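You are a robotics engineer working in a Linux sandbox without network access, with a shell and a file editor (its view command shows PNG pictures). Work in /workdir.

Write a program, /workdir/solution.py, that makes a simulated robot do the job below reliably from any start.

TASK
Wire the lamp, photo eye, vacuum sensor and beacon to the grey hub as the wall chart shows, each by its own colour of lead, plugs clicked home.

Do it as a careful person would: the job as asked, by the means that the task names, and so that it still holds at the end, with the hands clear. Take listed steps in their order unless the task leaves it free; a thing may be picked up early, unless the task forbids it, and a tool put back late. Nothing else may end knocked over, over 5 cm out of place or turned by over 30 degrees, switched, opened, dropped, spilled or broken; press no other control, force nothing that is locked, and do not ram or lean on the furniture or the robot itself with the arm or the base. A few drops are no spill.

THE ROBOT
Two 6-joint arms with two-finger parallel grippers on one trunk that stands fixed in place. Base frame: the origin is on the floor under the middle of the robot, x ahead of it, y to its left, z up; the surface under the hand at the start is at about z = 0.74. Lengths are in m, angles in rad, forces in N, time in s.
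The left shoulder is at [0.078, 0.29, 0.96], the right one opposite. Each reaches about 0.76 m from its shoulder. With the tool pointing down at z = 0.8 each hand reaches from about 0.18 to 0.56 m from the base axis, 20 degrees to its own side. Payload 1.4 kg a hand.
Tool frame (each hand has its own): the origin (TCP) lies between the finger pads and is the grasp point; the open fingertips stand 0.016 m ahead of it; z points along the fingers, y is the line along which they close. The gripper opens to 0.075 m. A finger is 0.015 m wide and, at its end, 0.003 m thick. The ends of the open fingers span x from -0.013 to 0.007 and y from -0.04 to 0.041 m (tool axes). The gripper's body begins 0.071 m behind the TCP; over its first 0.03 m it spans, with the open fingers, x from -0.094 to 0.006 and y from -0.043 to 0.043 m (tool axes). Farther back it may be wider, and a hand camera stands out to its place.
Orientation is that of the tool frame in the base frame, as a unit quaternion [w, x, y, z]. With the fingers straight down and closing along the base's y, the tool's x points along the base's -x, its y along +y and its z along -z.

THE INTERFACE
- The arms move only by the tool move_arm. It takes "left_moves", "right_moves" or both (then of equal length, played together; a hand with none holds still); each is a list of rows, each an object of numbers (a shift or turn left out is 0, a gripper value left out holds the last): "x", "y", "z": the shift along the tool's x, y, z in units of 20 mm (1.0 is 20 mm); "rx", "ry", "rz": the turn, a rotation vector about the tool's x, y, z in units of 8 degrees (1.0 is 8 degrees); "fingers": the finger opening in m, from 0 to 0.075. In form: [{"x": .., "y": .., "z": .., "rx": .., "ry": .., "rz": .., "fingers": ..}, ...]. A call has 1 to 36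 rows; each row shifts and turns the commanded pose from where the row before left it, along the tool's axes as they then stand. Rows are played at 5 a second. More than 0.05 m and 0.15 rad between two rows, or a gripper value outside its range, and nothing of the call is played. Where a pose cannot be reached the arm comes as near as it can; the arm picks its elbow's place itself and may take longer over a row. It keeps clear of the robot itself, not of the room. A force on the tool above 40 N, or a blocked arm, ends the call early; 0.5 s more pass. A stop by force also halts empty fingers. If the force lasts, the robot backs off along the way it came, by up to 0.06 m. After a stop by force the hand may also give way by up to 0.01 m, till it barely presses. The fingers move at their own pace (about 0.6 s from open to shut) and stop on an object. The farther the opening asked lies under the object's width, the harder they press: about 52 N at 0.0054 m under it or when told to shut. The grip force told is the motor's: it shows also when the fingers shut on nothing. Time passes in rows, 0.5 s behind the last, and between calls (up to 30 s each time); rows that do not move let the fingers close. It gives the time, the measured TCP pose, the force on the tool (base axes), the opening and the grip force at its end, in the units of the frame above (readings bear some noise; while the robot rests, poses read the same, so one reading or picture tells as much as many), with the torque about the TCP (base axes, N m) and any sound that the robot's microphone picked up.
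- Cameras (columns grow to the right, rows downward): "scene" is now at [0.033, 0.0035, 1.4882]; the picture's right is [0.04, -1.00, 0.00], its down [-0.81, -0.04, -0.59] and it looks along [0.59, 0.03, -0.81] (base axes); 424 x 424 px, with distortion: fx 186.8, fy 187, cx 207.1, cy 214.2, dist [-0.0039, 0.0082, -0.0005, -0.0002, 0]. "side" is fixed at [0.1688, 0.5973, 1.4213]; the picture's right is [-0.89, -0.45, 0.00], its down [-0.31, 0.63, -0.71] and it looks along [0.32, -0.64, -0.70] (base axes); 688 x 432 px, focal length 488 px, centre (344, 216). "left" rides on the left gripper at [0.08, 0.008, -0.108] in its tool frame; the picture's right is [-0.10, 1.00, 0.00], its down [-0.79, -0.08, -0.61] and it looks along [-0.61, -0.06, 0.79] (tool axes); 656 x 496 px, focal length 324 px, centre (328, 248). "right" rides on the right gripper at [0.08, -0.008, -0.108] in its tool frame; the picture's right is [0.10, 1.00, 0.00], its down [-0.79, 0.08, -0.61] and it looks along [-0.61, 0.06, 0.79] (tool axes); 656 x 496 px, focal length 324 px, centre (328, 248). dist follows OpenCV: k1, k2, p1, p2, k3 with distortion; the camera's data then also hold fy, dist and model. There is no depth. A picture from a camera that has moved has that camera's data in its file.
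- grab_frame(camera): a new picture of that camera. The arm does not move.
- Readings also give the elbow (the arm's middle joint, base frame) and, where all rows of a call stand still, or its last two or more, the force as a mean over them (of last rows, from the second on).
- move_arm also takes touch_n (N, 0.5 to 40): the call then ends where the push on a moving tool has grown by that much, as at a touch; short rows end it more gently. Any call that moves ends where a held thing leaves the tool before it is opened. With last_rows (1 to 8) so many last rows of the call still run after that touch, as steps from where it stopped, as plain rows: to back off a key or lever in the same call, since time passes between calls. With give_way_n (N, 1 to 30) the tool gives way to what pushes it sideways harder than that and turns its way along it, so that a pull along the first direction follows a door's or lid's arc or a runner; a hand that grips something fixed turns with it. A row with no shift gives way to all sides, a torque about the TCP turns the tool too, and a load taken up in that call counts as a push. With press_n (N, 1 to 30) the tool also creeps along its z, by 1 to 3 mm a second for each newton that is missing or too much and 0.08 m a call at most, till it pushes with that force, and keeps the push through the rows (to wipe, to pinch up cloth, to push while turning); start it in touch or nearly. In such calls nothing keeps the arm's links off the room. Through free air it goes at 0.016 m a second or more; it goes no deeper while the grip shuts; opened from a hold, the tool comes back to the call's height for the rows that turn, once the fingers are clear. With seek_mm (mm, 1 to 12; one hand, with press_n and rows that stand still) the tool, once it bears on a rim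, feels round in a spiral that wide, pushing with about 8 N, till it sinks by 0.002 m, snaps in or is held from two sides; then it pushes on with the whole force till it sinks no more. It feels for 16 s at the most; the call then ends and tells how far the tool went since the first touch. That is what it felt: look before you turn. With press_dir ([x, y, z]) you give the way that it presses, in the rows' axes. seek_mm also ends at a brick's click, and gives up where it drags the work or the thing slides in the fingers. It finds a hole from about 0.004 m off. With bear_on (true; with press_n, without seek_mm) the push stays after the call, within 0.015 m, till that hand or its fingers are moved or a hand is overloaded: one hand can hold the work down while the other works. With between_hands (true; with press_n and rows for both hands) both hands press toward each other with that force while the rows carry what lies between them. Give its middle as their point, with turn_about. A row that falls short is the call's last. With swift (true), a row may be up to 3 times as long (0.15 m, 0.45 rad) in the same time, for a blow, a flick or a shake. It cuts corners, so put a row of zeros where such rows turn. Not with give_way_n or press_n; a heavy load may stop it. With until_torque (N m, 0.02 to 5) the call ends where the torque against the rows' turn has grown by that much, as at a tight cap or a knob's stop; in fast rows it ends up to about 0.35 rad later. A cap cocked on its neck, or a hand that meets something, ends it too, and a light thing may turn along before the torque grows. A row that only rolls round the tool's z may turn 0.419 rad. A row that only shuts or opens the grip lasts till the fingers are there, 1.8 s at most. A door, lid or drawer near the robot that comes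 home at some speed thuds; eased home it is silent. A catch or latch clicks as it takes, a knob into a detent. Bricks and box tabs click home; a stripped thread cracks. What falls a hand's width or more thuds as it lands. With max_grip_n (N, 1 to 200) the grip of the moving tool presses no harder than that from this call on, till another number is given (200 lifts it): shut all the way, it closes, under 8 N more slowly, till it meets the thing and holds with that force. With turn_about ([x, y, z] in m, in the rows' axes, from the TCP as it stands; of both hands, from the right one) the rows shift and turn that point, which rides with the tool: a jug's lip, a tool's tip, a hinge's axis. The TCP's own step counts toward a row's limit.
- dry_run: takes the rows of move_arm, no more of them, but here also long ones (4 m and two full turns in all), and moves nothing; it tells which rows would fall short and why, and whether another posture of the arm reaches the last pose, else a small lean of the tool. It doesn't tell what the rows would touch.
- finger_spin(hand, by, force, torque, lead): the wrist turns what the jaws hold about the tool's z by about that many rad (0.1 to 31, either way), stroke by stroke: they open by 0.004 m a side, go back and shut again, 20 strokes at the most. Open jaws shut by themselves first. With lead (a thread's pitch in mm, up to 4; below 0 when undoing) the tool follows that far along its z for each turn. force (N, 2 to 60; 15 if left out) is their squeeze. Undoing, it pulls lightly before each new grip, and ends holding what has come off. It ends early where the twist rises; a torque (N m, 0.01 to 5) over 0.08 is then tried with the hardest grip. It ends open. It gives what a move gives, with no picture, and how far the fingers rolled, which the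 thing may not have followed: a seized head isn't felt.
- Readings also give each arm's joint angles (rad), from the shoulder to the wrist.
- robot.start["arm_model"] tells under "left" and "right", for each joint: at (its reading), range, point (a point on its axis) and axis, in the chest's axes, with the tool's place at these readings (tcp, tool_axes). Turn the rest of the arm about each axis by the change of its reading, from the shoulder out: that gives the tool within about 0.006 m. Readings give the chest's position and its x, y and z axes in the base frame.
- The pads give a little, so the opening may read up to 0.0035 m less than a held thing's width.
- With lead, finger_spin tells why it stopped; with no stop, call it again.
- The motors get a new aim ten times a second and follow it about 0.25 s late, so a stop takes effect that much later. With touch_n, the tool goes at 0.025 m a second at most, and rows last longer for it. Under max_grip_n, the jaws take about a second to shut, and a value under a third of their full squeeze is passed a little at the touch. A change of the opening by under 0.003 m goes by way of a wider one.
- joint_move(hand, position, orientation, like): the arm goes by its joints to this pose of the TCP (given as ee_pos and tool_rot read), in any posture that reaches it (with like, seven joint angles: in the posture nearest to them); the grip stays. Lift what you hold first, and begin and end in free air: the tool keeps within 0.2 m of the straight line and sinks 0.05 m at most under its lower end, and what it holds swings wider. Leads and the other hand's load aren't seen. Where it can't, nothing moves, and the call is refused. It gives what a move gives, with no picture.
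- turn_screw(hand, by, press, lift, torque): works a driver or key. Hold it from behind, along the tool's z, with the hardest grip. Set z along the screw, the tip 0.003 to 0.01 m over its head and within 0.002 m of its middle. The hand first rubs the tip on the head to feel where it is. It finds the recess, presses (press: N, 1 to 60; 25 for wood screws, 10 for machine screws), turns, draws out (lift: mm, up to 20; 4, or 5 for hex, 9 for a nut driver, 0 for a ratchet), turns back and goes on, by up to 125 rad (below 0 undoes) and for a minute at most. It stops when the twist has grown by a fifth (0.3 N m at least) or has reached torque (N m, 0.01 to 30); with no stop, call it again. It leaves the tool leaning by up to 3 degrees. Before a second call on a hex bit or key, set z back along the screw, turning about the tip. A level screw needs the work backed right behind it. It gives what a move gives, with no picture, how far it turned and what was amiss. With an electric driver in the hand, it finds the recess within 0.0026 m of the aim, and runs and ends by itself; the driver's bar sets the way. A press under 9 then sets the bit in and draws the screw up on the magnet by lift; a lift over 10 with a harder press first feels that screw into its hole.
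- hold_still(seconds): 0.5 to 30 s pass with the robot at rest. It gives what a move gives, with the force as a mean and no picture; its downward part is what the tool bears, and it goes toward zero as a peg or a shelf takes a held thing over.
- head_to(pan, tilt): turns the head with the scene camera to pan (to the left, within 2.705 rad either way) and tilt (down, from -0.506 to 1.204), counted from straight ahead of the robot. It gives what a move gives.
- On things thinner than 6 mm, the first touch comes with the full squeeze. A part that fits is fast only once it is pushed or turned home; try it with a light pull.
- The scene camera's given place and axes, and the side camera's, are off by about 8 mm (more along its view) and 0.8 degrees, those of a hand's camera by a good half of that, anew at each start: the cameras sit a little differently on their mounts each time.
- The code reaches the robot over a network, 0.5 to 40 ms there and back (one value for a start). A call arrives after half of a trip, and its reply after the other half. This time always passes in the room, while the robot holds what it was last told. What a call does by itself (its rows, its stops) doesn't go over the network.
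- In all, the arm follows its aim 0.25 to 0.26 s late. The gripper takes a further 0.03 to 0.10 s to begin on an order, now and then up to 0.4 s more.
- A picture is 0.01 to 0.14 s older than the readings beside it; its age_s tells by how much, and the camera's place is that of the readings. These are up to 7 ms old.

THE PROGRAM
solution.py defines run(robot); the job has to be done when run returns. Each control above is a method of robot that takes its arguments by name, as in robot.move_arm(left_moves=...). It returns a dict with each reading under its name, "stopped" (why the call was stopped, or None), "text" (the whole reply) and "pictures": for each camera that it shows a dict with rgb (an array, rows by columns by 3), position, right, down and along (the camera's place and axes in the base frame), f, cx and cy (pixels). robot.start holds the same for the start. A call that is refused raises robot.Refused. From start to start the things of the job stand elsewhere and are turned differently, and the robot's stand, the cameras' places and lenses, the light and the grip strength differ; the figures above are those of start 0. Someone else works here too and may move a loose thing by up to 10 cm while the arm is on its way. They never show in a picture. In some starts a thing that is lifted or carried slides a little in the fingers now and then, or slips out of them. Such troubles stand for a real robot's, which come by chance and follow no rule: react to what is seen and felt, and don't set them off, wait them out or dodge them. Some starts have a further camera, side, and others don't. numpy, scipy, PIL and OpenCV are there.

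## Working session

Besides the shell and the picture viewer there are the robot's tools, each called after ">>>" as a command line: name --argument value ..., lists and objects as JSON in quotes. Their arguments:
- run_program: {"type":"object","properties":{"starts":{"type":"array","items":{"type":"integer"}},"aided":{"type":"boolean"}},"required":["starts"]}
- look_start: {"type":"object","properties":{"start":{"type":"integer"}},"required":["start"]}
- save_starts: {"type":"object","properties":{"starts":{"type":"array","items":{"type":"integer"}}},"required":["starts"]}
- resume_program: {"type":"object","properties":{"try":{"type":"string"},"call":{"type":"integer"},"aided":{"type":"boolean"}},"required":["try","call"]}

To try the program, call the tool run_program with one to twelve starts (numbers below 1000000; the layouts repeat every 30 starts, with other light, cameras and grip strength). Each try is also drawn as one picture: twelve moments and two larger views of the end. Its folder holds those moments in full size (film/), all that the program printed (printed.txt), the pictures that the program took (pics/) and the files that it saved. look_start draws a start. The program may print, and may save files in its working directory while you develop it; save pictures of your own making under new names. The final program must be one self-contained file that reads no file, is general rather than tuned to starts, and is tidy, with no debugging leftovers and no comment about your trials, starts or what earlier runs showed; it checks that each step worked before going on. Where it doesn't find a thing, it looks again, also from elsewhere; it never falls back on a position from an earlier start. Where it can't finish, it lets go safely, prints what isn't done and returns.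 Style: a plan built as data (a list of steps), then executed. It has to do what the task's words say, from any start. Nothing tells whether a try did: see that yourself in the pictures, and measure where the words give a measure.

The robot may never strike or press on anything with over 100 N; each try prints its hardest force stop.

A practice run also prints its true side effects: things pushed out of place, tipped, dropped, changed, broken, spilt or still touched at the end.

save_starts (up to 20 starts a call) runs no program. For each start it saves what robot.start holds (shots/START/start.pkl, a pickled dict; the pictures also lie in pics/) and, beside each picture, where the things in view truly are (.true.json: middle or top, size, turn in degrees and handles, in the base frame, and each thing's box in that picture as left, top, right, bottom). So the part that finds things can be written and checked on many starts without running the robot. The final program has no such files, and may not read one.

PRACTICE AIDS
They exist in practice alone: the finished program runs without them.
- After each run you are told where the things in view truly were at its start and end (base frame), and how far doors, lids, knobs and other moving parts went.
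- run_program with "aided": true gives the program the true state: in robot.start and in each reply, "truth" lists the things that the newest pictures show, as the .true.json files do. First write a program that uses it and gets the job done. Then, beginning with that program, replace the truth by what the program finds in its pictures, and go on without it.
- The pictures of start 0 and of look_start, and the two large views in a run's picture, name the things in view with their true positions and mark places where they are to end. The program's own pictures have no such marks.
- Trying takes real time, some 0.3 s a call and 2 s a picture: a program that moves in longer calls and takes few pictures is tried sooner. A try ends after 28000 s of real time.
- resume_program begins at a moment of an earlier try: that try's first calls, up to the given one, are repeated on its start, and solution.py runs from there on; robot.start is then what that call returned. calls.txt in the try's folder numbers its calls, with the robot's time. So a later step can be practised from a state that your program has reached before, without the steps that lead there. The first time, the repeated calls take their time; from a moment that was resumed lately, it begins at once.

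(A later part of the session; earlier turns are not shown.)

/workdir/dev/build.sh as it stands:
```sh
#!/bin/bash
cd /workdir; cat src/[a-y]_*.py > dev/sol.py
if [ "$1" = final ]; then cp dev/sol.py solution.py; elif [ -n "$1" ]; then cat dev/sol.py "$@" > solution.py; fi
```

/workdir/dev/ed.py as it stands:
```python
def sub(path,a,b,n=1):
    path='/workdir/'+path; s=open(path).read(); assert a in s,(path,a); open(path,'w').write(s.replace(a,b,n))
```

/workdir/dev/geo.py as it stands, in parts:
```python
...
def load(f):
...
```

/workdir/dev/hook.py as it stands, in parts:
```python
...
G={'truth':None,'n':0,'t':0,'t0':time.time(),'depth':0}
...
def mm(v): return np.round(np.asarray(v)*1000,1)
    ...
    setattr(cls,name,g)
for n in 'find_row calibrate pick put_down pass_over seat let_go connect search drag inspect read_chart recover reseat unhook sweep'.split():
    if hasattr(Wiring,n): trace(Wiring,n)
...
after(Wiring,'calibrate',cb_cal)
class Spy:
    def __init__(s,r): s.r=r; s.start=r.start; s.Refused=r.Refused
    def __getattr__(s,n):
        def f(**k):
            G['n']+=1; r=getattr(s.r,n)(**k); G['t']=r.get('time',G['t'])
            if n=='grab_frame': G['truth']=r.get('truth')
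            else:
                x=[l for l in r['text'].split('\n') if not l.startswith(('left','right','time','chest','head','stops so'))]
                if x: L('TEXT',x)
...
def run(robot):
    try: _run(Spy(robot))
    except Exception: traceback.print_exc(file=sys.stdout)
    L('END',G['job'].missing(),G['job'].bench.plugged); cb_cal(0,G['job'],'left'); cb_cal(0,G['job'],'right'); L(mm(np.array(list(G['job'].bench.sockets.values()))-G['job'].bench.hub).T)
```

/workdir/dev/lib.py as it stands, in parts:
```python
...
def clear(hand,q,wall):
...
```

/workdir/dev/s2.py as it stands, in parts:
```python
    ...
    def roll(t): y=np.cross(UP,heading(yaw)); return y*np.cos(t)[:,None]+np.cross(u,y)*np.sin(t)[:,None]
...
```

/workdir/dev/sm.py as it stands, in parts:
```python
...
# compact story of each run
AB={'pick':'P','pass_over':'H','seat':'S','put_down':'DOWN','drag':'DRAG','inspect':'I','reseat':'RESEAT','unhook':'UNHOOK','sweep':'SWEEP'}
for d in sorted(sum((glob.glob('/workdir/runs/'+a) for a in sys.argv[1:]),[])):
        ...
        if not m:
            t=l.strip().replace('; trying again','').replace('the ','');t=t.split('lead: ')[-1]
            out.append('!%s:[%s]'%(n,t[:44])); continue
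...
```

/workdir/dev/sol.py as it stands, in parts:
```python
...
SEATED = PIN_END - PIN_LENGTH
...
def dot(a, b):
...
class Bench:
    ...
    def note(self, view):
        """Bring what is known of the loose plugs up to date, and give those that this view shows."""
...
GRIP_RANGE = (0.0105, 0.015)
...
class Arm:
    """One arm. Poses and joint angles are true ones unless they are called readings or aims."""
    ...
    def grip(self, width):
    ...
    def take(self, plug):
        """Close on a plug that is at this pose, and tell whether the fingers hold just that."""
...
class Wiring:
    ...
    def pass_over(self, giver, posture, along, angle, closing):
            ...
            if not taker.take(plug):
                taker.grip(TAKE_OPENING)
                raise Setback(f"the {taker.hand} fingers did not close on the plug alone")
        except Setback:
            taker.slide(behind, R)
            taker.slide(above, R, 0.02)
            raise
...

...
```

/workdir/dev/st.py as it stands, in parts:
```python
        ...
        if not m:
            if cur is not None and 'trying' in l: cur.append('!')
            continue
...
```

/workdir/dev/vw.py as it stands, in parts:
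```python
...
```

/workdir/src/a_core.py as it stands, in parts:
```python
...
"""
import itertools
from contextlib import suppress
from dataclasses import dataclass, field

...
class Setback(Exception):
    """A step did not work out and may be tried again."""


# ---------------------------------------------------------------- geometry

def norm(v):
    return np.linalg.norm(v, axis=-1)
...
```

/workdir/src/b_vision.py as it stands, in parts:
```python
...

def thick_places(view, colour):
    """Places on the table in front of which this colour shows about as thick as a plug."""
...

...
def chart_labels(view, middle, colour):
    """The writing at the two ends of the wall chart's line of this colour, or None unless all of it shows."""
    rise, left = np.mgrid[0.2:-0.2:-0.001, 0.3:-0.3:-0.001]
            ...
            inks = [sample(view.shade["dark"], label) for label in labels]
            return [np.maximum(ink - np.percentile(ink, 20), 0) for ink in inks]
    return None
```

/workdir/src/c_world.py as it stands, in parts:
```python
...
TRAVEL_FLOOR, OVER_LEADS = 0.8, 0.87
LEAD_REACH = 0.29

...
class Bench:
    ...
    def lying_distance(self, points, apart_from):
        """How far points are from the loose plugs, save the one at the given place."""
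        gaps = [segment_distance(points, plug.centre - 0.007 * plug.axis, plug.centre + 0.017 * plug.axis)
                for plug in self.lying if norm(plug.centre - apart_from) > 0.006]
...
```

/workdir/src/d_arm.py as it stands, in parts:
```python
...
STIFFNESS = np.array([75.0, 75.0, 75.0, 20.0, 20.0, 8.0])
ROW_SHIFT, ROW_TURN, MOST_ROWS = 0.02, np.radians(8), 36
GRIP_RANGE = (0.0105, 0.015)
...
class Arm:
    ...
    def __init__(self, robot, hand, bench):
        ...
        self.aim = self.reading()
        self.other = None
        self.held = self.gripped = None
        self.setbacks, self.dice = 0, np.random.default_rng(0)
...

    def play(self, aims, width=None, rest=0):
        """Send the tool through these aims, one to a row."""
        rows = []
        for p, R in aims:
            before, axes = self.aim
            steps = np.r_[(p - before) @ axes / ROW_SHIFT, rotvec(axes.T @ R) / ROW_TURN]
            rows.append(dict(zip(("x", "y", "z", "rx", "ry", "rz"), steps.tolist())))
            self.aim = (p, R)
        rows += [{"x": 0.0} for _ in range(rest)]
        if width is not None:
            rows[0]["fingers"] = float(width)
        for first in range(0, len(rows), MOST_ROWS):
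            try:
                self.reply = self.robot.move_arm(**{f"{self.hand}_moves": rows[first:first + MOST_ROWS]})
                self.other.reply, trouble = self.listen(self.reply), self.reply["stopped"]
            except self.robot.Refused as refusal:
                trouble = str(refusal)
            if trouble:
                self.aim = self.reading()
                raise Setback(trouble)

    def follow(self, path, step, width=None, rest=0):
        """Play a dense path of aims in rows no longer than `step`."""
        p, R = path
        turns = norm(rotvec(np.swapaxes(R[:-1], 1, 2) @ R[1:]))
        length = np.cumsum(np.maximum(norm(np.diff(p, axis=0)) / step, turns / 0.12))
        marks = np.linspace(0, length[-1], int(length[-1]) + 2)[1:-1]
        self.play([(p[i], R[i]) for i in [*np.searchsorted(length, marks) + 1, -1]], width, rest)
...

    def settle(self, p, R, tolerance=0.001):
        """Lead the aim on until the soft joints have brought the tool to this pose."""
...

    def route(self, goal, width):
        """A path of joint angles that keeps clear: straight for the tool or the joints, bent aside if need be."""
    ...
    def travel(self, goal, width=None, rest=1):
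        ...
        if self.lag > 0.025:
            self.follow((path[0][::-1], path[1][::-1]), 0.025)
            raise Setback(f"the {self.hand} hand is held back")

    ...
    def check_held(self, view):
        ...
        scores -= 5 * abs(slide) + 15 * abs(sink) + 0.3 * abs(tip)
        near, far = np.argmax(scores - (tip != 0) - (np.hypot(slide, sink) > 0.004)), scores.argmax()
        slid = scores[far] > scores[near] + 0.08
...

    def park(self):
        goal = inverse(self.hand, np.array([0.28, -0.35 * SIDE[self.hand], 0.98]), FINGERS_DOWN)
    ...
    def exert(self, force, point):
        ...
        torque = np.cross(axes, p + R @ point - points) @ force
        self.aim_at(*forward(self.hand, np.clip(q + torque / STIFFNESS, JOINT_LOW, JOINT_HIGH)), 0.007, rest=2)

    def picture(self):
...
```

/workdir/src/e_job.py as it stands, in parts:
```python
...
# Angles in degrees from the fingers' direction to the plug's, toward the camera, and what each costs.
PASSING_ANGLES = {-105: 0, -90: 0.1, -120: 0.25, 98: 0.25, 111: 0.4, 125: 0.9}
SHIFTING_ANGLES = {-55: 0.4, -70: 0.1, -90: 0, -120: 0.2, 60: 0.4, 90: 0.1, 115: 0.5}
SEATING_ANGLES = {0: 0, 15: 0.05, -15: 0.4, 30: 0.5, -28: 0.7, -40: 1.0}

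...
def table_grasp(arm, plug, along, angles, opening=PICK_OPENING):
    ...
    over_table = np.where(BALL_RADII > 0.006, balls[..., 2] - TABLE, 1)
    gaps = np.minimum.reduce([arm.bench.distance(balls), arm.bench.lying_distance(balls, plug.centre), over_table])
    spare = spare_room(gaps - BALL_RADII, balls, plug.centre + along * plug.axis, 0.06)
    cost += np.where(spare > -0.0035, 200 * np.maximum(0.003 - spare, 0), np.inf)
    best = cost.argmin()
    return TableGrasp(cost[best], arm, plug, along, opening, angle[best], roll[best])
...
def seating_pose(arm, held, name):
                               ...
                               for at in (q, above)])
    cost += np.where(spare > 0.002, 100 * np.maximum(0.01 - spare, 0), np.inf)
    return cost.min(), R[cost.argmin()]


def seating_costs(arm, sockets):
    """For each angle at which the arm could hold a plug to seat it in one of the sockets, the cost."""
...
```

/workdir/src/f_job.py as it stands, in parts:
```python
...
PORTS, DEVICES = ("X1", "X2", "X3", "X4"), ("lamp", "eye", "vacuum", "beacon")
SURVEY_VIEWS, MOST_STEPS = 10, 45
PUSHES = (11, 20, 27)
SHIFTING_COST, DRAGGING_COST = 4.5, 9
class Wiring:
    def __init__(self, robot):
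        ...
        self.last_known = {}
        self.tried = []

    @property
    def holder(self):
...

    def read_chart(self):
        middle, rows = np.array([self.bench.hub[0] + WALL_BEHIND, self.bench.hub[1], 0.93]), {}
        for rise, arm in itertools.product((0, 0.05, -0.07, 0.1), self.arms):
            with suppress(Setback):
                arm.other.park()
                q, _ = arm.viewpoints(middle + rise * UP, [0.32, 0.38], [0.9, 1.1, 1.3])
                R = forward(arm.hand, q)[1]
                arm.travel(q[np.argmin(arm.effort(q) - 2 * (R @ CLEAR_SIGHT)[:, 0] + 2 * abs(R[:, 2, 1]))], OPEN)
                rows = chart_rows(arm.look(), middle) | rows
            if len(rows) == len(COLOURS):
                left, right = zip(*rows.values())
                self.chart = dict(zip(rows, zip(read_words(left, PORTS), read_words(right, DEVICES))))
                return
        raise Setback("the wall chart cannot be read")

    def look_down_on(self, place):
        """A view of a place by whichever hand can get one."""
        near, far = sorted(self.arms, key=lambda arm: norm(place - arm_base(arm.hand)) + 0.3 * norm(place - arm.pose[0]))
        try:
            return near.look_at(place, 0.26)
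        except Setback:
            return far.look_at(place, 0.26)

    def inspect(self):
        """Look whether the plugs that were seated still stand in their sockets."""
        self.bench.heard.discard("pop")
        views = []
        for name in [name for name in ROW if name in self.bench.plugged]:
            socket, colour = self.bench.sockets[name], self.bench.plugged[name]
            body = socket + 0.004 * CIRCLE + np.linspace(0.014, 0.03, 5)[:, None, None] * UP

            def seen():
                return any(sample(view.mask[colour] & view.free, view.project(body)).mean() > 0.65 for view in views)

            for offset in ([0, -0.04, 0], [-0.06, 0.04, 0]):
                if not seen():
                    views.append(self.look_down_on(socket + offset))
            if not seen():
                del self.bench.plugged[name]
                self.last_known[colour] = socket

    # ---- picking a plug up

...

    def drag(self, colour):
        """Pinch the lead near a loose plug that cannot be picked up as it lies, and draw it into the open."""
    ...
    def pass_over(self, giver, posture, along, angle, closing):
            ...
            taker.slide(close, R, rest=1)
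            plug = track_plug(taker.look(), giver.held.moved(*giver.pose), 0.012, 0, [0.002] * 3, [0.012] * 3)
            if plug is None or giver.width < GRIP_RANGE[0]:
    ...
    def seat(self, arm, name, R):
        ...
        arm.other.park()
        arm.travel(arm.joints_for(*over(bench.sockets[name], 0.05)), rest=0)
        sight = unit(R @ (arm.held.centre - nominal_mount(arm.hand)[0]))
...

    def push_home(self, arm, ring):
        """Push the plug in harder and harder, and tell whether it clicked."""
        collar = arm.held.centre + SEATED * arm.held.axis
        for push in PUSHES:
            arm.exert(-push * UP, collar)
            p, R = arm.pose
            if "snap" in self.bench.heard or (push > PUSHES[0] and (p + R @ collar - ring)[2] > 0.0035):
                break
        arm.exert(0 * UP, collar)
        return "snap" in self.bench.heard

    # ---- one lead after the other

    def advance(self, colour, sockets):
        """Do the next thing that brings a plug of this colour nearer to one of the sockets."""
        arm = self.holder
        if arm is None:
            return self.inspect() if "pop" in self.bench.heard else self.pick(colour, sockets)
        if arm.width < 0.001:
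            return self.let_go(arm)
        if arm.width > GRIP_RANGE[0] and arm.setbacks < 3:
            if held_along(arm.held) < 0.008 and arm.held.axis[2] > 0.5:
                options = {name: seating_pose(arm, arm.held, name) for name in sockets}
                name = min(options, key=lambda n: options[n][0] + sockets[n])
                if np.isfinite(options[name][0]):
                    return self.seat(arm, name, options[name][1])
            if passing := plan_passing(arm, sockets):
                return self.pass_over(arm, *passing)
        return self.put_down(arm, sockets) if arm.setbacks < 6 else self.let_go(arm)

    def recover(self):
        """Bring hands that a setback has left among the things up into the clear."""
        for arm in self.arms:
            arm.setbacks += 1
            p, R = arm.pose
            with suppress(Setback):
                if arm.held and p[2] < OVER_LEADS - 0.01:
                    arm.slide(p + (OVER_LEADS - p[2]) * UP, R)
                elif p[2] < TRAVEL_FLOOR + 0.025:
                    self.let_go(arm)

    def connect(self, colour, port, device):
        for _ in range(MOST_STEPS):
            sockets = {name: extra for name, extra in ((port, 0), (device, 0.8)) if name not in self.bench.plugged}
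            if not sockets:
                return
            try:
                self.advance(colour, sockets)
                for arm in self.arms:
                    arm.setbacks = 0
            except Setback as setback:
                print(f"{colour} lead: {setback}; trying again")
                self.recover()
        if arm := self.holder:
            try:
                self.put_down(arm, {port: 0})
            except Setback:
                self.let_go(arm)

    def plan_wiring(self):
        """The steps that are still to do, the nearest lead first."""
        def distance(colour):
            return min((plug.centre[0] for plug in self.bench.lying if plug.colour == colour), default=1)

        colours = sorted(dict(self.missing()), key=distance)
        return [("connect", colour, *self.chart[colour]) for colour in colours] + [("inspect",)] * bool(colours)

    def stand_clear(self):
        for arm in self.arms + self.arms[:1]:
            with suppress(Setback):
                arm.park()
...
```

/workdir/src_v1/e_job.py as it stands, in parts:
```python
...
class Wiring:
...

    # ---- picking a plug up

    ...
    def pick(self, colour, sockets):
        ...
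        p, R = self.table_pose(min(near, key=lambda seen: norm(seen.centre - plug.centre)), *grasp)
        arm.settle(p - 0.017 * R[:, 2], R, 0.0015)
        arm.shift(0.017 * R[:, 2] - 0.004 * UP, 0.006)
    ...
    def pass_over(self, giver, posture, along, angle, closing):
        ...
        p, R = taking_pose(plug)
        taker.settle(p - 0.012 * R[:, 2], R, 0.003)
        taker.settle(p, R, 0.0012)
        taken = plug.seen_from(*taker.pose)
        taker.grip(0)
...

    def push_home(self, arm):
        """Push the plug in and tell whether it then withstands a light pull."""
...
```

View /tmp/m.png

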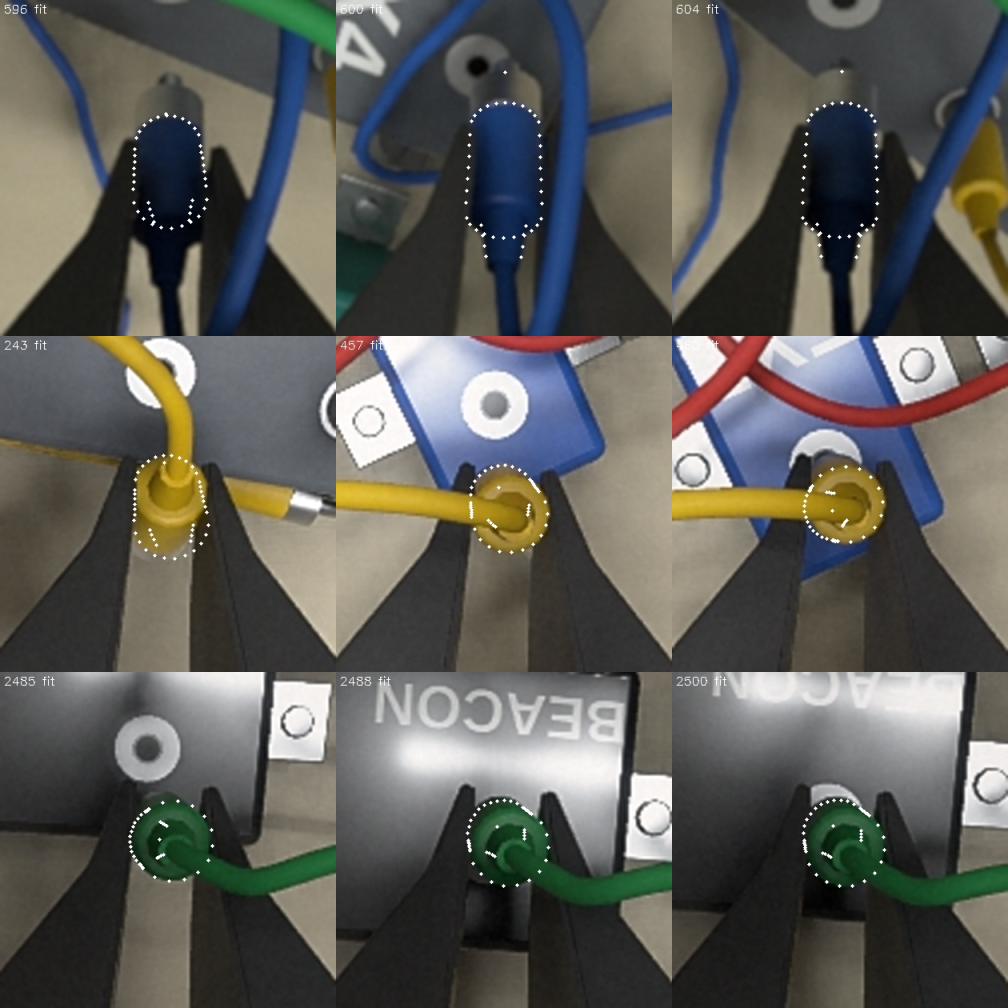

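```bash
cd /workdir && cp -r src src_v2 && python3 - <<'E'
import sys; sys.path.insert(0,'dev')
from ed import sub
def between(path,a,b,new):
    s=open(path).read(); i=s.index(a); j=s.index(b,i) if b else len(s); open(path,'w').write(s[:i]+new+s[j:])
open('dev/ed.py','a').write('''def between(path,a,b,new):
    path='/workdir/'+path; s=open(path).read(); i=s.index(a); j=s.index(b,i) if b else len(s); open(path,'w').write(s[:i]+new+s[j:])
''')
sub('src/a_core.py','import itertools\n','import itertools\nimport re\n')
sub('src/a_core.py','''    """A step did not work out and may be tried again."""
''','''    """A step did not work out and may be tried again."""


class OutOfReach(Setback):
    """The arm has gone only as far as it can."""
''')
D='src/d_arm.py'
sub(D,'ROW_SHIFT, ROW_TURN,','FRICTION = np.array([0.002, 0.008, 0.004, 0.002, 0.002, 0.003])\nROW_SHIFT, ROW_TURN,')
sub(D,'''        self.other = None
''','''        self.wound = np.zeros(6)
        self.other = None
''')
between(D,'    def play(self','    def follow(','''    def play(self, aims, width=None, rest=0):
        """Send the tool through these aims, one to a row."""
        aims = [self.aim, *aims]
        aims += aims[-1:] * rest
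        for first in range(0, len(aims) - 1, MOST_ROWS):
            p, R = map(np.array, zip(*aims[first:first + MOST_ROWS + 1]))
            back = np.swapaxes(R[:-1], 1, 2)
            steps = np.c_[apply(back, np.diff(p, axis=0)) / ROW_SHIFT, rotvec(back @ R[1:]) / ROW_TURN].round(9)
            rows = [dict(zip(("x", "y", "z", "rx", "ry", "rz"), step)) for step in steps.tolist()]
            if width is not None:
                rows[0]["fingers"] = float(width)
            try:
                self.reply = self.other.reply = self.listen(self.robot.move_arm(**{f"{self.hand}_moves": rows}))
            except self.robot.Refused as refusal:
                raise Setback(str(refusal)) from refusal
            if self.reply["stopped"]:
                self.aim = self.reading()
                raise Setback(self.reply["stopped"])
            if short := re.search(r"row (\\d+):.*?short by ([\\d.]+) m", self.reply["text"]):
                row = int(short[1])
                self.aim = p[row] - float(short[2]) * unit(p[row] - p[row - 1]), R[row]
                raise OutOfReach(f"the {self.hand} arm cannot go on")
            self.aim = p[-1], R[-1]
            for step in np.diff(inverse(self.hand, p, R), axis=0):
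                self.wound = np.clip(self.wound + step, -FRICTION, FRICTION)

''')
between(D,'    def settle(self','    def route(','''    def settle(self, p, R, tolerance, way, slack):
        """Lead the aim on until the soft joints have brought the tool to this pose, within `slack` along the way."""
        wanted, axes = self.aim_for(self.joints_for(p, R))
        force = self.force
        for _ in range(6):
            at, turned = self.reading()
            miss, twist = wanted - at, rotvec(axes @ turned.T)
            miss -= way * (miss @ way if abs(miss @ way) < slack else np.copysign(slack / 2, miss @ way))
            if norm(miss) < tolerance and norm(twist) < 0.025:
                return
            step = inverse(self.hand, at + miss, turn(0.8 * twist) @ turned) - inverse(self.hand, at, turned)
            unwinding = np.where(abs(step) > 0.002, np.copysign(FRICTION, step) - self.wound, 0)
            gain = 1.0 if norm(miss) > 0.006 else 0.85
            self.aim_at(*forward(self.hand, inverse(self.hand, *self.aim) + gain * step + unwinding), 0.008)
            if self.lag > 0.025 or norm(self.force - force) > 18:
                self.aim_at(*self.reading())
                raise Setback(f"the {self.hand} hand is held back")

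''')
sub(D,'''            self.follow((path[0][::-1], path[1][::-1]), 0.025)
''','''            self.follow((path[0][::-1], path[1][::-1]), 0.025, rest=2)
            if self.lag > 0.02 and norm(self.force) < 6:
                self.aim = self.reading()
''')
between(D,'        near, far = np.argmax(scores','    def park(','''        near, far = (Plug(self.held.colour, centres[k], axes[k]).moved(p, R)
                     for k in (np.argmax(scores - (tip != 0) - (abs(slide) > 0.005)), scores.argmax()))
        plug, share = fit_plug(view, near, self.gripped.moved(p, R), R, [0.0015, 0.0003, 0.0015], [0.02, 0.006, 0.02])
        if share < 0.85:
            slid, better = fit_plug(view, far, far, R, [0.0015, 0.0003, 0.0015], [0.08, 0.006, 0.08])
            if better > max(share + 0.15, 0.7):
                plug, share, self.gripped = slid, better, slid.seen_from(p, R)
        if share > 0.5:
            self.held = plug.seen_from(p, R)

''')
sub(D,'''        self.aim_at(*forward(self.hand, np.clip(q + torque / STIFFNESS, JOINT_LOW, JOINT_HIGH)), 0.007, rest=2)
''','''        with suppress(OutOfReach):
            self.aim_at(*forward(self.hand, np.clip(q + torque / STIFFNESS, JOINT_LOW, JOINT_HIGH)), 0.007, rest=2)
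''')
J='src/e_job.py'
sub(J,'{-105: 0, -90: 0.1, -120: 0.25, 98: 0.25, 111: 0.4, 125: 0.9}','{-105: 0, -90: 0.1, -120: 0.25, 98: 0.3, 111: 0.45, 125: 1.3}')
sub(J,'{0: 0, 15: 0.05, -15: 0.4, 30: 0.5, -28: 0.7, -40: 1.0}','{0: 0, -8: 0.2, 15: 0.3, -15: 0.45, 30: 1.2, -28: 1.3, -40: 1.8}')
sub(J,'''    gaps = np.minimum.reduce([arm.bench.distance(balls), arm.bench.lying_distance(balls, plug.centre), over_table])
    spare = spare_room(gaps - BALL_RADII, balls, plug.centre + along * plug.axis, 0.06)
    cost += np.where(spare > -0.0035, 200 * np.maximum(0.003 - spare, 0), np.inf)
''','''    gaps = [arm.bench.distance(balls) - 0.002, arm.bench.lying_distance(balls, plug.centre), over_table]
    spare = spare_room(np.minimum.reduce(gaps) - BALL_RADII, balls, plug.centre + along * plug.axis, 0.06)
    cost += np.where(spare > -0.0035, 300 * np.maximum(0.003 - spare, 0), np.inf)
''')
sub(J,'''    cost += np.where(spare > 0.002, 100 * np.maximum(0.01 - spare, 0), np.inf)
''','''    cost += np.where(spare > 0.002, 100 * np.maximum(0.01 - spare, 0), np.inf)
    # A push is an aim far below the hand, and the robot takes no aim that lies in its own body.
    pushing = arm_balls(arm.hand, q, 0.013) - 0.055 * UP
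    cost += np.clip(100 * (BALL_RADII - box_distance(pushing, *PLATFORM)).max(-1), 0, 1.5)
''')
sub('src/c_world.py','plug.centre - 0.007 * plug.axis, plug.centre + 0.017 * plug.axis','plug.centre - 0.009 * plug.axis, plug.centre + 0.02 * plug.axis')
F='src/f_job.py'
between(F,'    def read_chart(','    def look_down_on(','''    def read_chart(self):
        middle = np.array([self.bench.hub[0] + WALL_BEHIND, self.bench.hub[1], 0.93])
        labels = {colour: [] for colour in COLOURS}
        for rises, arm, k in itertools.product(((0.05, -0.07), (0, -0.11), (0.1, -0.04)), self.arms, (0, 1)):
            with suppress(Setback):
                arm.other.park()
                q, _ = arm.viewpoints(middle + rises[k] * UP, [0.32, 0.38], [0.9, 1.1, 1.3])
                R = forward(arm.hand, q)[1]
                arm.travel(q[np.argmin(arm.effort(q) - 2 * (R @ CLEAR_SIGHT)[:, 0] + 2 * abs(R[:, 2, 1]))], OPEN)
                view = arm.look()
                for colour in COLOURS:
                    labels[colour] += chart_labels(view, middle, colour)
            if all(labels.values()):
                ports, devices = (read_words([[pair[end] for pair in pairs] for pairs in labels.values()], words)
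                                  for end, words in enumerate((PORTS, DEVICES)))
                if ports and devices:
                    self.chart = dict(zip(COLOURS, zip(ports, devices)))
                    return
        raise Setback("the wall chart cannot be read")

''')
V='src/b_vision.py'
sub(V,'''            return [np.maximum(ink - np.percentile(ink, 20), 0) for ink in inks]
    return None
''','''            yield [np.maximum(ink - np.percentile(ink, 20), 0) for ink in inks]


def read_words(labels, words):
    """Tell which of the words each label is, from some pictures of each; None unless that is clear."""
    scores = [{word: np.mean([likeness(ink, word) for ink in inks]) for word in words} for inks in labels]
    readings = sorted((sum(map(dict.get, scores, order)), order) for order in itertools.permutations(words))
    return readings[-1][1] if readings[-1][0] > readings[-2][0] + 0.1 else None
''')
sub(V,"line of this colour, or None unless all of it shows.","line of this colour, if all of it shows.")
between(F,'    def inspect(','    # ---- picking','''    def inspect(self):
        """Look whether a socket that was filled shows its hole again, and deal with any plug that was heard to pop."""
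        bench, popped = self.bench, "pop" in self.bench.heard
        bench.heard.discard("pop")
        unseen = [name for name in ROW if name in bench.plugged]
        while unseen:
            view = self.look_down_on(bench.sockets[unseen.pop(0)] - [0, 0.06, 0])
            spots = ring_spots(view)
            for name, colour in list(bench.plugged.items()):
                socket = bench.sockets[name]
                if (norm(view.on_level(spots, socket[2]) - socket) < 0.008).any() and not stands_at(view, colour, socket):
                    del bench.plugged[name]
                    self.last_known[colour], popped = socket, False
                if name in unseen and (name not in bench.plugged or stands_at(view, colour, socket)):
                    unseen.remove(name)
        if popped:
            self.doubted = list(bench.plugged)

''')
sub(V,'def thick_places(','''def stands_at(view, colour, socket):
    body = socket + 0.003 * CIRCLE + np.linspace(0.016, 0.028, 5)[:, None, None] * UP
    return sample(view.mask[colour] & view.free, view.project(body)).mean() > 0.5


def thick_places(''')
between(F,'        arm.settle(p - 0.017','    def drag(','''        arm.settle(p - 0.02 * R[:, 2], R, 0.002, R[:, 2], 0.007)
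        arm.settle(p + 0.0005 * UP, R, 0.0013, UP, 0.0015)
        if norm(arm.pose[0] - p) > 0.005:
            raise Setback("the fingers have come down on something")

''')
sub(F,'0.012, 0, [0.002] * 3, [0.012] * 3)','0.014, 0, [0.0035] * 3, [0.012] * 3)')
sub(F,'''            taker.settle(p - 0.012 * R[:, 2], R, 0.003)
            taker.settle(p, R, 0.0012)
''','''            taker.settle(p - 0.014 * R[:, 2], R, 0.003, R[:, 2], 0.006)
            taker.settle(p, R, 0.0011, R[:, 1], 0.001)
''')
between(F,'        arm.travel(arm.joints_for(*over(bench.sockets[name], 0.05','    def push_home(','''        above = arm.joints_for(*over(bench.sockets[name], np.array([[0.1], [0.075], [0.05]])))
        arm.travel(next((q for q in above if arm.margin(q) > 0.07), above[-1]), rest=0)
        sight = unit(R @ (arm.held.centre - nominal_mount(arm.hand)[0]))
        aside = unit(R[:, 0] * [1, 1, 0]) * (-0.02 if sight[2] < -0.93 else 0)
        for offset in (aside, 0.018 * R[:, 1], -0.018 * R[:, 1]):
            arm.slide(*over(bench.sockets[name] + offset, 0.02), 0.016, rest=1)
            if (ring := look()) is not None:
                break
        else:
            ring = bench.sockets[name]
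        for reach in (0.01, 0.013):
            arm.settle(*over(ring, 0.009), 0.002, UP, 0.004)
            if (closer := look()) is not None:
                ring = closer
            arm.settle(*over(ring, 0.003), 0.0007, UP, 0.002)
            bench.heard.discard("snap")
            arm.shift(-0.013 * UP, 0.005)
            p, axes = arm.aim
            if not self.push_home(arm, ring):
                spiral = [p + reach * share * heading(share * 9 * np.pi) for share in np.linspace(0.25, 1, 33)]
                arm.play([(place - 0.003 * UP, axes) for place in [p, *spiral, p]])
                self.push_home(arm, ring)
            if "snap" in bench.heard:
                bench.plugged[name] = colour = arm.held.colour
                self.tried.clear()
                arm.held = None
                self.last_known.pop(colour, None)
                return self.let_go(arm)
            arm.slide(*over(ring, 0.016))
        arm.setbacks += 2
        raise Setback(f"the plug does not click home in {name}")

''')
sub(F,'''        self.tried = []
''','''        self.tried = []
        self.doubted = []
''')
E
grep -n "popped\|doubted" src/*.py; grep -h -B6 -A3 "heard: pop" runs/01*/log.txt runs/00*/printed.txt | cut -c1-170 | head -60
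```

```text
src/f_job.py:19:        self.doubted = []
src/f_job.py:99:        bench, popped = self.bench, "pop" in self.bench.heard
src/f_job.py:109:                    self.last_known[colour], popped = socket, False
src/f_job.py:112:        if popped:
src/f_job.py:113:            self.doubted = list(bench.plugged)
 318   496   593      held left a -86.0 s 17.4 off -0.3 w 12.8
 318   496   593    > pass_over left [0.097 0.929 1.393 0.853 0.383 0.891] -0.002 0.262 [-0.259  0.966  0.   ]
 320   500   604      fit share 1.00 moved [-0.1  0.   0.1] err [-2.  2. -4.] tilt 41/43
 320   500   604      held left a -85.9 s 17.5 off -0.3 w 12.8
 323   504   614      fit share 0.87 moved [ 0.9 -2.   2.4] err [-2.  1. -2.] tilt 41/43
 327   508   626      grip right w 12.8 F [-2.1 -2.   0.7] at [0.441 0.076 0.912] z [ 0.79  0.23 -0.56]
 330   514   644      TEXT ['heard: pop']
yellow lead: the left hand is held back
 331   516   650    > seat right X1 .
yellow lead: the left hand is held back
--
 547   776  1045    > pass_over left [0.308 0.989 0.948 1.222 0.715 1.015] -0.004 0.000 [-0.339  0.92   0.198]
 549   781  1060      fit share 0.64 moved [-0.4 -0.   1. ] err [ 2.  7. -2.] tilt 52/51 
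 549   781  1060      held left a -91.2 s 16.1 off -3.4 w 13.1
 553   786  1069      fit share 0.86 moved [-2.4 -2.7 -0.4] err [-2.  4. -2.] tilt 52/51 
 561   793  1086      grip right w 12.9 F [0.8 0.7 0.6] at [ 0.427 -0.006  0.923] z [ 0.69  0.38 -0.62]
 564   798  1095    > seat right beacon .
 565   801  1104      TEXT ['heard: pop']
 567   802  1109      fit share 0.76 moved [ 1.   0.5 -0.8] err [ 4. -0. -1.] tilt 6/5 
 567   802  1109      held right a -1.6 s -3.8 off -0.1 w 12.9
green lead: the right hand is held back; trying again
```

```bash
cd /workdir && python3 - <<'E'
import sys; sys.path.insert(0,'dev')
from ed import sub,between
F='src/f_job.py'
between(F,'    def push_home(','    # ---- one lead after','''    def push_home(self, arm, ring):
        """Push the plug in harder and harder, and tell whether it clicked."""
        collar = arm.held.centre + SEATED * arm.held.axis
        for push in PUSHES:
            arm.exert(-push * UP, collar)
            p, R = arm.pose
            if "snap" in self.bench.heard or (push > PUSHES[0] and (p + R @ collar - ring)[2] > 0.0035):
                break
        arm.exert(0 * UP, collar)
        return "snap" in self.bench.heard

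    def press_again(self, name):
        """Take hold of a plug that may have come loose in its socket and push it home."""
        bench = self.bench
        colour, socket = bench.plugged.pop(name), bench.sockets[name]
        held = plug_in_hand(colour, 0, REAR_GRIP)
        (cost, R), arm = min(((seating_pose(arm, held, name), arm) for arm in self.arms), key=lambda option: option[0][0])
        bench.plugged[name] = colour
        if not np.isfinite(cost):
            raise Setback(f"the plug in {name} is out of reach")
        plug = Plug(colour, socket + (SEATED + 0.003) * UP, -UP)
        p = plug.centre - R @ held.centre
        arm.other.park()
        arm.travel(arm.joints_for(p + 0.09 * UP, R), TAKE_OPENING, rest=0)
        arm.slide(p + 0.035 * UP, R, rest=1)
        plug = track_plug(arm.look(learn=True), plug, 0.008, 0, [0.0015, 0.0015, 0.003], [0.01] * 3) or plug
        p = plug.centre - R @ held.centre
        arm.settle(p + 0.025 * UP, R, 0.002, UP, 0.006)
        arm.settle(p, R, 0.0013, UP, 0.002)
        bench.heard.discard("snap")
        if arm.take(plug) and self.push_home(arm, socket):
            self.doubted.clear()
        arm.held = None
        self.let_go(arm)

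''')
between(F,'        arm = self.holder\n        if arm is None:','        if arm.width < 0.001','''        arm = self.holder
        if arm is None:
            return self.pick(colour, sockets)
''')
between(F,'    def recover(','    def stand_clear(','''    def recover(self):
        """Bring hands that a setback has left among the things up into the clear."""
        for arm in self.arms:
            arm.setbacks += 1
            p, R = arm.pose
            with suppress(Setback):
                if arm.held and self.bench.plugged_distance(p + R @ arm.held.centre) < 0:
                    arm.held = None
                if arm.held and p[2] < OVER_LEADS - 0.01:
                    arm.slide(p + (OVER_LEADS - p[2]) * UP, R)
                elif not arm.held and (p[2] < TRAVEL_FLOOR + 0.025 or arm.width < GRIP_RANGE[1]):
                    self.let_go(arm)

    def attempt(self, action, *arguments):
        try:
            action(*arguments)
            for arm in self.arms:
                arm.setbacks = 0
        except Setback as setback:
            print(f"setback: {setback}")
            self.recover()

    def connect(self, colour, port, device):
        for _ in range(MOST_STEPS):
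            sockets = {name: extra for name, extra in ((port, 0), (device, 0.8)) if name not in self.bench.plugged}
            if not sockets or self.arms[0].setbacks > MOST_SETBACKS or self.arms[0].reply["time"] > MOST_SECONDS:
                break
            self.attempt(self.advance, colour, sockets)
        if self.holder:
            self.attempt(self.put_down, self.holder, {port: 0})
        if self.holder:
            self.attempt(self.let_go, self.holder)
        for arm in self.arms:
            arm.setbacks = 0

    def secure(self, always):
        """Check the seated plugs, if one was heard to pop or in any case."""
        if always or "pop" in self.bench.heard:
            self.attempt(self.inspect)
        while self.doubted:
            self.attempt(self.press_again, self.doubted.pop())

    def hindrance(self, first, later):
        """How much the loop of a lead, once connected, is in the way of a later lead's plugs and sockets."""
        a, b = (self.bench.sockets[name] for name in self.chart[first])
        detours = [norm(plug.centre - a) + norm(plug.centre - b) for plug in self.bench.lying if plug.colour == later]
        spanned = [dot(self.bench.sockets[name] - a, self.bench.sockets[name] - b) < 0 for name in self.chart[later]]
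        return np.clip((LOOP_LENGTH - np.array(detours)) / 0.1, 0, 1).sum() + 0.4 * sum(spanned)

    def plan_wiring(self):
        """The steps that are still to do, in the order in which the leads hinder each other least."""
        orders = itertools.permutations(dict(self.missing()))
        colours = min(orders, key=lambda order: sum(self.hindrance(*pair) for pair in itertools.combinations(order, 2)))
        return [step for colour in colours
                for step in (("connect", colour, *self.chart[colour]), ("secure", colour == colours[-1]))]

''')
sub(F,'SURVEY_VIEWS, MOST_STEPS = 10, 45\n','SURVEY_VIEWS, MOST_STEPS, MOST_SETBACKS, MOST_SECONDS = 10, 36, 8, 4000\n')
sub('src/c_world.py','LEAD_REACH = 0.29','LEAD_REACH, LOOP_LENGTH = 0.29, 0.37')
H='dev/hook.py'
sub(H,"recover reseat unhook sweep","recover press_again unhook sweep comb")
sub(H,"not l.startswith(('left','right','time','chest','head','stops so'))","not l.startswith(('left_','right_','left joints','right joints','time','chest','head','stops so','hardest press'))")
sub(H,"            G['n']+=1; r=","            if G['n']>=CAP or time.time()-G['t0']>2700: raise KeyboardInterrupt\n            G['n']+=1; r=")
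sub(H,"class Spy:","""CAP=1200
_set=Arm.settle; FR=FRICTION.copy(); ST=open('settle.txt','w',buffering=1)
def settle(a,p,R,tol,way,slack):
    n=G['n']; m0=p-a.pose[0]; _set(a,p,R,tol,way,slack); m=p-a.pose[0]
    print(n,G['n']-n,tol*1000,mm(norm(m0)),mm(norm(m-way*(m@way))),mm(m@way),file=ST)
Arm.settle=settle
class Spy:""")
sub(H,"except Exception: traceback","except BaseException: traceback")
sub('dev/sm.py',"t=t.split('lead: ')[-1]","t=t.split('setback: ')[-1]")
sub('dev/sm.py',"'reseat':'RESEAT'","'press_again':'REPRESS','comb':'COMB'")
sub('dev/st.py',"'trying' in l","'setback' in l")
E
dev/build.sh dev/hook.py; cat dev/t2.py | head -60
```

```text
import sys,pickle,time; sys.path.insert(0,'/workdir/dev')
from sol import *
np.set_printoptions(precision=2,suppress=True,linewidth=200)
class Rb: start=pickle.load(open('/workdir/shots/0/start.pkl','rb'))
D=np.degrees
for hx,hy in ((0.21,0.05),(0.33,-0.04),(0.44,0.14)):
    job=Wiring(Rb); c=job.bench.calibration; c.sightings.append(('x',)); c.state[36::3]+=hx-.33; c.state[37::3]+=hy-.04
    print('hub',job.bench.hub)
    for name in ('lamp','eye','X1','X3','vacuum','beacon'):
        print(' ',name,[{k:round(float(v),1) for k,v in seating_costs(a,{name:0}).items()} for a in job.arms])
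    for name,g in (('lamp',1),('beacon',0)):
        giver=job.arms[g]; pc=passing_costs(giver,{name:0}); print('  pass',name,{k:round(float(v),1) for k,v in pc.items()})
        for a in (98,111,125):
            if not np.isfinite(pc[a]): continue
            giver.held=plug_in_hand('red',np.radians(a),FRONT_GRIP); t=time.time(); r=plan_passing(giver,{name:0})
            if r:
                p,R=forward(giver.hand,r[0]); u=R@giver.held.axis
                print('    a',a,'at',p,'yaw %.0f dip %.0f gdip %.0f aB %.0f tilt %.0f'%(D(np.arctan2(u[1],u[0])),D(np.arcsin(-u[2])),D(np.arcsin(-R[2,2])),D(r[2]),D(np.arcsin(r[3][2]))),'%.1fs'%(time.time()-t))
            else: print('    a',a,None)
    giver.held=plug_in_hand('red',np.radians(-90),.003); t=time.time(); g=plan_laying(giver,{'lamp':0}); print('  lay',g.cost,g.plug,'%.1fs'%(time.time()-t))
```

```bash
cd /workdir && python3 - <<'E'
import sys; sys.path.insert(0,'dev')
from ed import sub,between
F='src/f_job.py'
sub(F,'''                taker.grip(TAKE_OPENING)
                raise Setback(f"the {taker.hand} fingers did not close on the plug alone")
        except Setback:
''','''                raise Setback(f"the {taker.hand} fingers did not close on the plug alone")
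        except Setback:
            taker.grip(TAKE_OPENING)
''')
E
dev/build.sh dev/hook.py; cat > dev/t3.py <<'E'
from vw import *
from sol import *
np.set_printoptions(precision=4,suppress=True)
class Rb:
    class Refused(Exception): pass
    start=pickle.load(open('/workdir/shots/0/start.pkl','rb'))
    def __init__(s): s.r=dict(s.start)
    def move_arm(s,**k):
        for key,rows in k.items():
            h=key[:-6]; w,x,y,z=s.r[h+'_tool_rot']; R=Rotation.from_quat([x,y,z,w]).as_matrix(); p=np.array(s.r[h+'_ee_pos']); assert 1<=len(rows)<=36
            for r in rows: p=p+R@np.array([r[c] for c in 'xyz'])*.02; R=R@turn(np.array([r['r'+c] for c in 'xyz'])*np.radians(8))
            s.r=dict(s.r); s.r[h+'_ee_pos']=p; s.r[h+'_tool_rot']=np.roll(Rotation.from_matrix(R).as_quat(),1); s.r['stopped']=None
        return s.r
job=Wiring(Rb()); a=job.arms[0]; a.park(); print(a.pose[0]); a.grip(.02); p,R=a.pose; a.settle(p+[.01,0,-.01],R,.001,UP,.002); print(a.pose[0]-p); a.shift(np.array([0,-.2,0]),.004); print(a.pose[0]-p,a.reply['time'])
for run in ['013_start0','013_start1','013_start10','013_start13']:
    RS=recs(run); L=open(f'/workdir/runs/{run}/log.txt').read().split('\n')
    a=[int(l.split()[0]) for l in L if '> read_chart' in l][0]; b=[int(l.split()[0]) for l in L if '> connect' in l][0]
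    labels={c:[] for c in COLOURS}; B=bench([r for r in RS if r[1]<=b][-1])
    for r in RS:
        if 40<r[1]<=a: B.note(view(run,r))
        if a<r[1]<=b:
            v=view(run,r)
            for c in COLOURS: labels[c]+=chart_labels(v,np.array([B.hub[0]+WALL_BEHIND,B.hub[1],0.93]),c)
    P,D=(read_words([[pair[end] for pair in pairs] for pairs in labels.values()], words) for end, words in enumerate((PORTS, DEVICES)))
    job.chart=dict(zip(COLOURS,zip(P,D))); job.bench=B; print(job.plan_wiring()[::2],len(B.lying))
    for r in RS[-4:]:
        v=view(run,r); B=bench(r); sp=ring_spots(v)
        print('  ',r[1],{n:('S' if stands_at(v,c,B.sockets[n]) else '')+('H' if (norm(v.on_level(sp,B.sockets[n][2])-B.sockets[n])<.008).any() else '') for n,c in B.plugged.items()})
E
cd dev; python3 t3.py
```

```text
[0.28 0.35 0.98]
[ 0.0087  0.0008 -0.0102]
[ 0.0087 -0.1992 -0.0103] 0.0
[('connect', 'red', 'X2', 'lamp'), ('connect', 'yellow', 'X1', 'eye'), ('connect', 'blue', 'X4', 'vacuum'), ('connect', 'green', 'X3', 'beacon')] 8
   713 {'X3': 'S', 'eye': '', 'X2': 'S', 'lamp': '', 'X4': 'S', 'vacuum': '', 'X1': 'S', 'beacon': ''}
   716 {'X3': '', 'eye': '', 'X2': '', 'lamp': '', 'X4': 'S', 'vacuum': '', 'X1': '', 'beacon': ''}
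   718 {'X3': '', 'eye': '', 'X2': '', 'lamp': '', 'X4': 'S', 'vacuum': '', 'X1': '', 'beacon': 'S'}
   720 {'X3': 'S', 'eye': '', 'X2': 'S', 'lamp': 'S', 'X4': 'S', 'vacuum': 'S', 'X1': '', 'beacon': ''}
[('connect', 'red', 'X2', 'lamp'), ('connect', 'yellow', 'X1', 'eye'), ('connect', 'blue', 'X4', 'vacuum'), ('connect', 'green', 'X3', 'beacon')] 8
   2500 {'X2': '', 'lamp': '', 'X3': '', 'X1': '', 'eye': '', 'X4': '', 'vacuum': 'S'}
   2514 {'X2': 'S', 'lamp': 'S', 'X3': '', 'X1': 'S', 'eye': 'S', 'X4': '', 'vacuum': '', 'beacon': ''}
   2517 {'X2': 'S', 'lamp': '', 'X3': 'S', 'X1': 'S', 'eye': 'S', 'X4': 'S', 'vacuum': 'S', 'beacon': ''}
   2519 {'X2': 'S', 'lamp': '', 'X3': 'S', 'X1': '', 'eye': '', 'X4': '', 'vacuum': 'S', 'beacon': 'S'}
[('connect', 'red', 'X2', 'lamp'), ('connect', 'yellow', 'X1', 'eye'), ('connect', 'blue', 'X4', 'vacuum'), ('connect', 'green', 'X3', 'beacon')] 8
   677 {'X2': '', 'lamp': '', 'X3': '', 'eye': '', 'beacon': 'S', 'X1': '', 'X4': 'S'}
   691 {'X2': '', 'lamp': 'S', 'X3': '', 'eye': 'S', 'beacon': '', 'X1': 'S', 'X4': '', 'vacuum': ''}
   693 {'X2': 'S', 'lamp': '', 'X3': 'S', 'eye': '', 'beacon': '', 'X1': 'S', 'X4': 'S', 'vacuum': ''}
   696 {'X2': 'S', 'lamp': '', 'X3': 'S', 'eye': '', 'beacon': 'S', 'X1': 'S', 'X4': 'S', 'vacuum': 'S'}
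[('connect', 'red', 'X2', 'lamp'), ('connect', 'yellow', 'X1', 'eye'), ('connect', 'blue', 'X4', 'vacuum'), ('connect', 'green', 'X3', 'beacon')] 8
   1743 {'X2': '', 'lamp': '', 'X3': '', 'X1': '', 'X4': '', 'vacuum': 'S', 'eye': ''}
   1745 {'X2': '', 'lamp': '', 'X3': '', 'X1': '', 'X4': '', 'vacuum': 'S', 'eye': ''}
   1748 {'X2': 'S', 'lamp': 'S', 'X3': '', 'X1': 'S', 'X4': '', 'vacuum': '', 'eye': 'S'}
   1751 {'X2': 'S', 'lamp': '', 'X3': 'S', 'X1': 'S', 'X4': 'S', 'vacuum': 'S', 'eye': 'S'}
```

>>> run_program --starts '[34]' --aided true

```text
start 34: the program ran to its end; ended at 779 s after 547 calls; force stops 0; side effects: none; picture: runs/017_start34/film.png
truly, at the start (base frame, m): yellow lead middle [0.377, -0.285, 0.742]; yellow plug middle [0.417, -0.166, 0.747], turned -39.0 degrees; yellow plug middle [0.379, -0.147, 0.747], turned -76.0 degrees; red lead middle [0.375, 0.241, 0.742]; red plug middle [0.411, 0.12, 0.747], turned -166.0 degrees; red plug middle [0.373, 0.103, 0.747], turned 33.0 degrees; green lead middle [0.466, 0.138, 0.742]; green plug middle [0.435, 0.007, 0.747], turned 151.0 degrees; green plug middle [0.397, 0.023, 0.747], turned -1.0 degrees; blue lead middle [0.498, -0.143, 0.742]; blue plug middle [0.565, -0.026, 0.747], turned -34.0 degrees; blue plug middle [0.526, -0.011, 0.747], turned 170.0 degrees
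truly, at the end (base frame, m): yellow lead middle [0.256, 0.104, 0.88]; yellow plug middle [0.325, 0.155, 0.796], turned -32.0 degrees; yellow plug middle [0.325, 0.045, 0.788], turned -10.0 degrees; red lead middle [0.363, 0.129, 0.82]; red plug middle [0.325, -0.005, 0.788], turned -13.0 degrees; red plug middle [0.325, 0.27, 0.796], turned -90.0 degrees; green lead middle [0.296, -0.202, 0.827]; green plug middle [0.325, -0.056, 0.788], turned 17.0 degrees; green plug middle [0.324, -0.337, 0.787], turned 44.0 degrees; blue lead middle [0.298, -0.21, 0.821]; blue plug middle [0.325, -0.105, 0.788], turned 145.0 degrees; blue plug middle [0.325, -0.22, 0.792], turned 60.0 degrees
```

```bash
cd /workdir; python3 dev/sm.py '017*'; python3 dev/st.py '017*'; cat > dev/se.py <<'E'
import sys,glob,numpy as np
np.set_printoptions(precision=1,suppress=True)
D=np.vstack([np.loadtxt(f) for f in glob.glob('/workdir/runs/'+sys.argv[1]+'/settle.txt')])
for t in np.unique(D[:,2]):
    d=D[D[:,2]==t]; print('tol',t,'n',len(d),'iters',np.bincount(d[:,1].astype(int),minlength=7),'lat',np.percentile(d[:,4],[50,90,100]),'along',np.percentile(d[:,5],[0,50,100]))
E
python3 dev/se.py '017*'
```

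```text
017_start34 
  69 green: Pr111 H SlX3...* Pr-90/s3.0 DOWN Pl-90 H Srbea.* 
  201 red: Pr-105 H SlX2.* Pr-105 H Sllam.* 
  291 yellow: Pl111 H !318:[right camera does not make out offered plug] H SrX1.* Pr-90 H Sleye.* 
  392 blue: Pl-105 !397:[fingers have come down on something] Pl98 H SrX4.* Pl90/s-6.0 DOWN Pl111 H !495:[right camera does not make out offered plug] H !505:[right camera does not make out offered plug] H Srvac.* I 
  END 547 calls 779s real 1014s missing [] 
34 69 (112 21 -0) | H .69 .56S .64 | SlX3 .81 .81S (-9 -4 -1) .88 v v .88 v *
34 157 (-83 18 -2) | H .91 .83 | Srbea 1 (-0 -4 1) 1 v *
34 201 (-104 16 -0) | H 1 .79 | SlX2 .75 .75S (-10 -5 2) .75 .75S v *
34 245 (-104 20 -3) | H 1 .94 | Sllam .81 .81S (-9 -2 -0) .81 .81S v *
34 291 (111 19 -0) | H .50 .50S .40 ! | H .50 .62S .63 | SrX1 1 (-2 -4 2) 1 v *
34 351 (-86 17 0) | H 1 .83 | Sleye 1 (1 -1 -1) 1 v *
34 406 (98 19 2) | H .69 .75S 1 | SrX4 .38 .25S (-0 -3 0) 1 v *
34 476 (112 17 -1) | H .50 .56S .39 ! | H .62 .69S .39 ! | H .62 .69S .97 | Srvac .47 .47S (-0 -1 0) .53 .53S v *
tol 0.7 n 9 iters [0 1 2 1 1 2 2] lat [0.5 0.8 1.2] along [-2.5 -0.4  1.6]
tol 1.1 n 8 iters [0 1 4 1 2 0 0] lat [0.8 1.1 1.1] along [-0.8 -0.5  0.8]
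tol 1.3 n 11 iters [0 0 5 0 1 0 5] lat [0.7 2.8 6.9] along [-2.7 -1.   0.7]
tol 2.0 n 20 iters [ 0 13  4  2  0  1  0] lat [1.1 1.6 1.8] along [-3.9  0.6  5. ]
tol 3.0 n 8 iters [0 6 1 1 0 0 0] lat [1.3 2.4 2.7] along [1.7 2.5 4.8]
```

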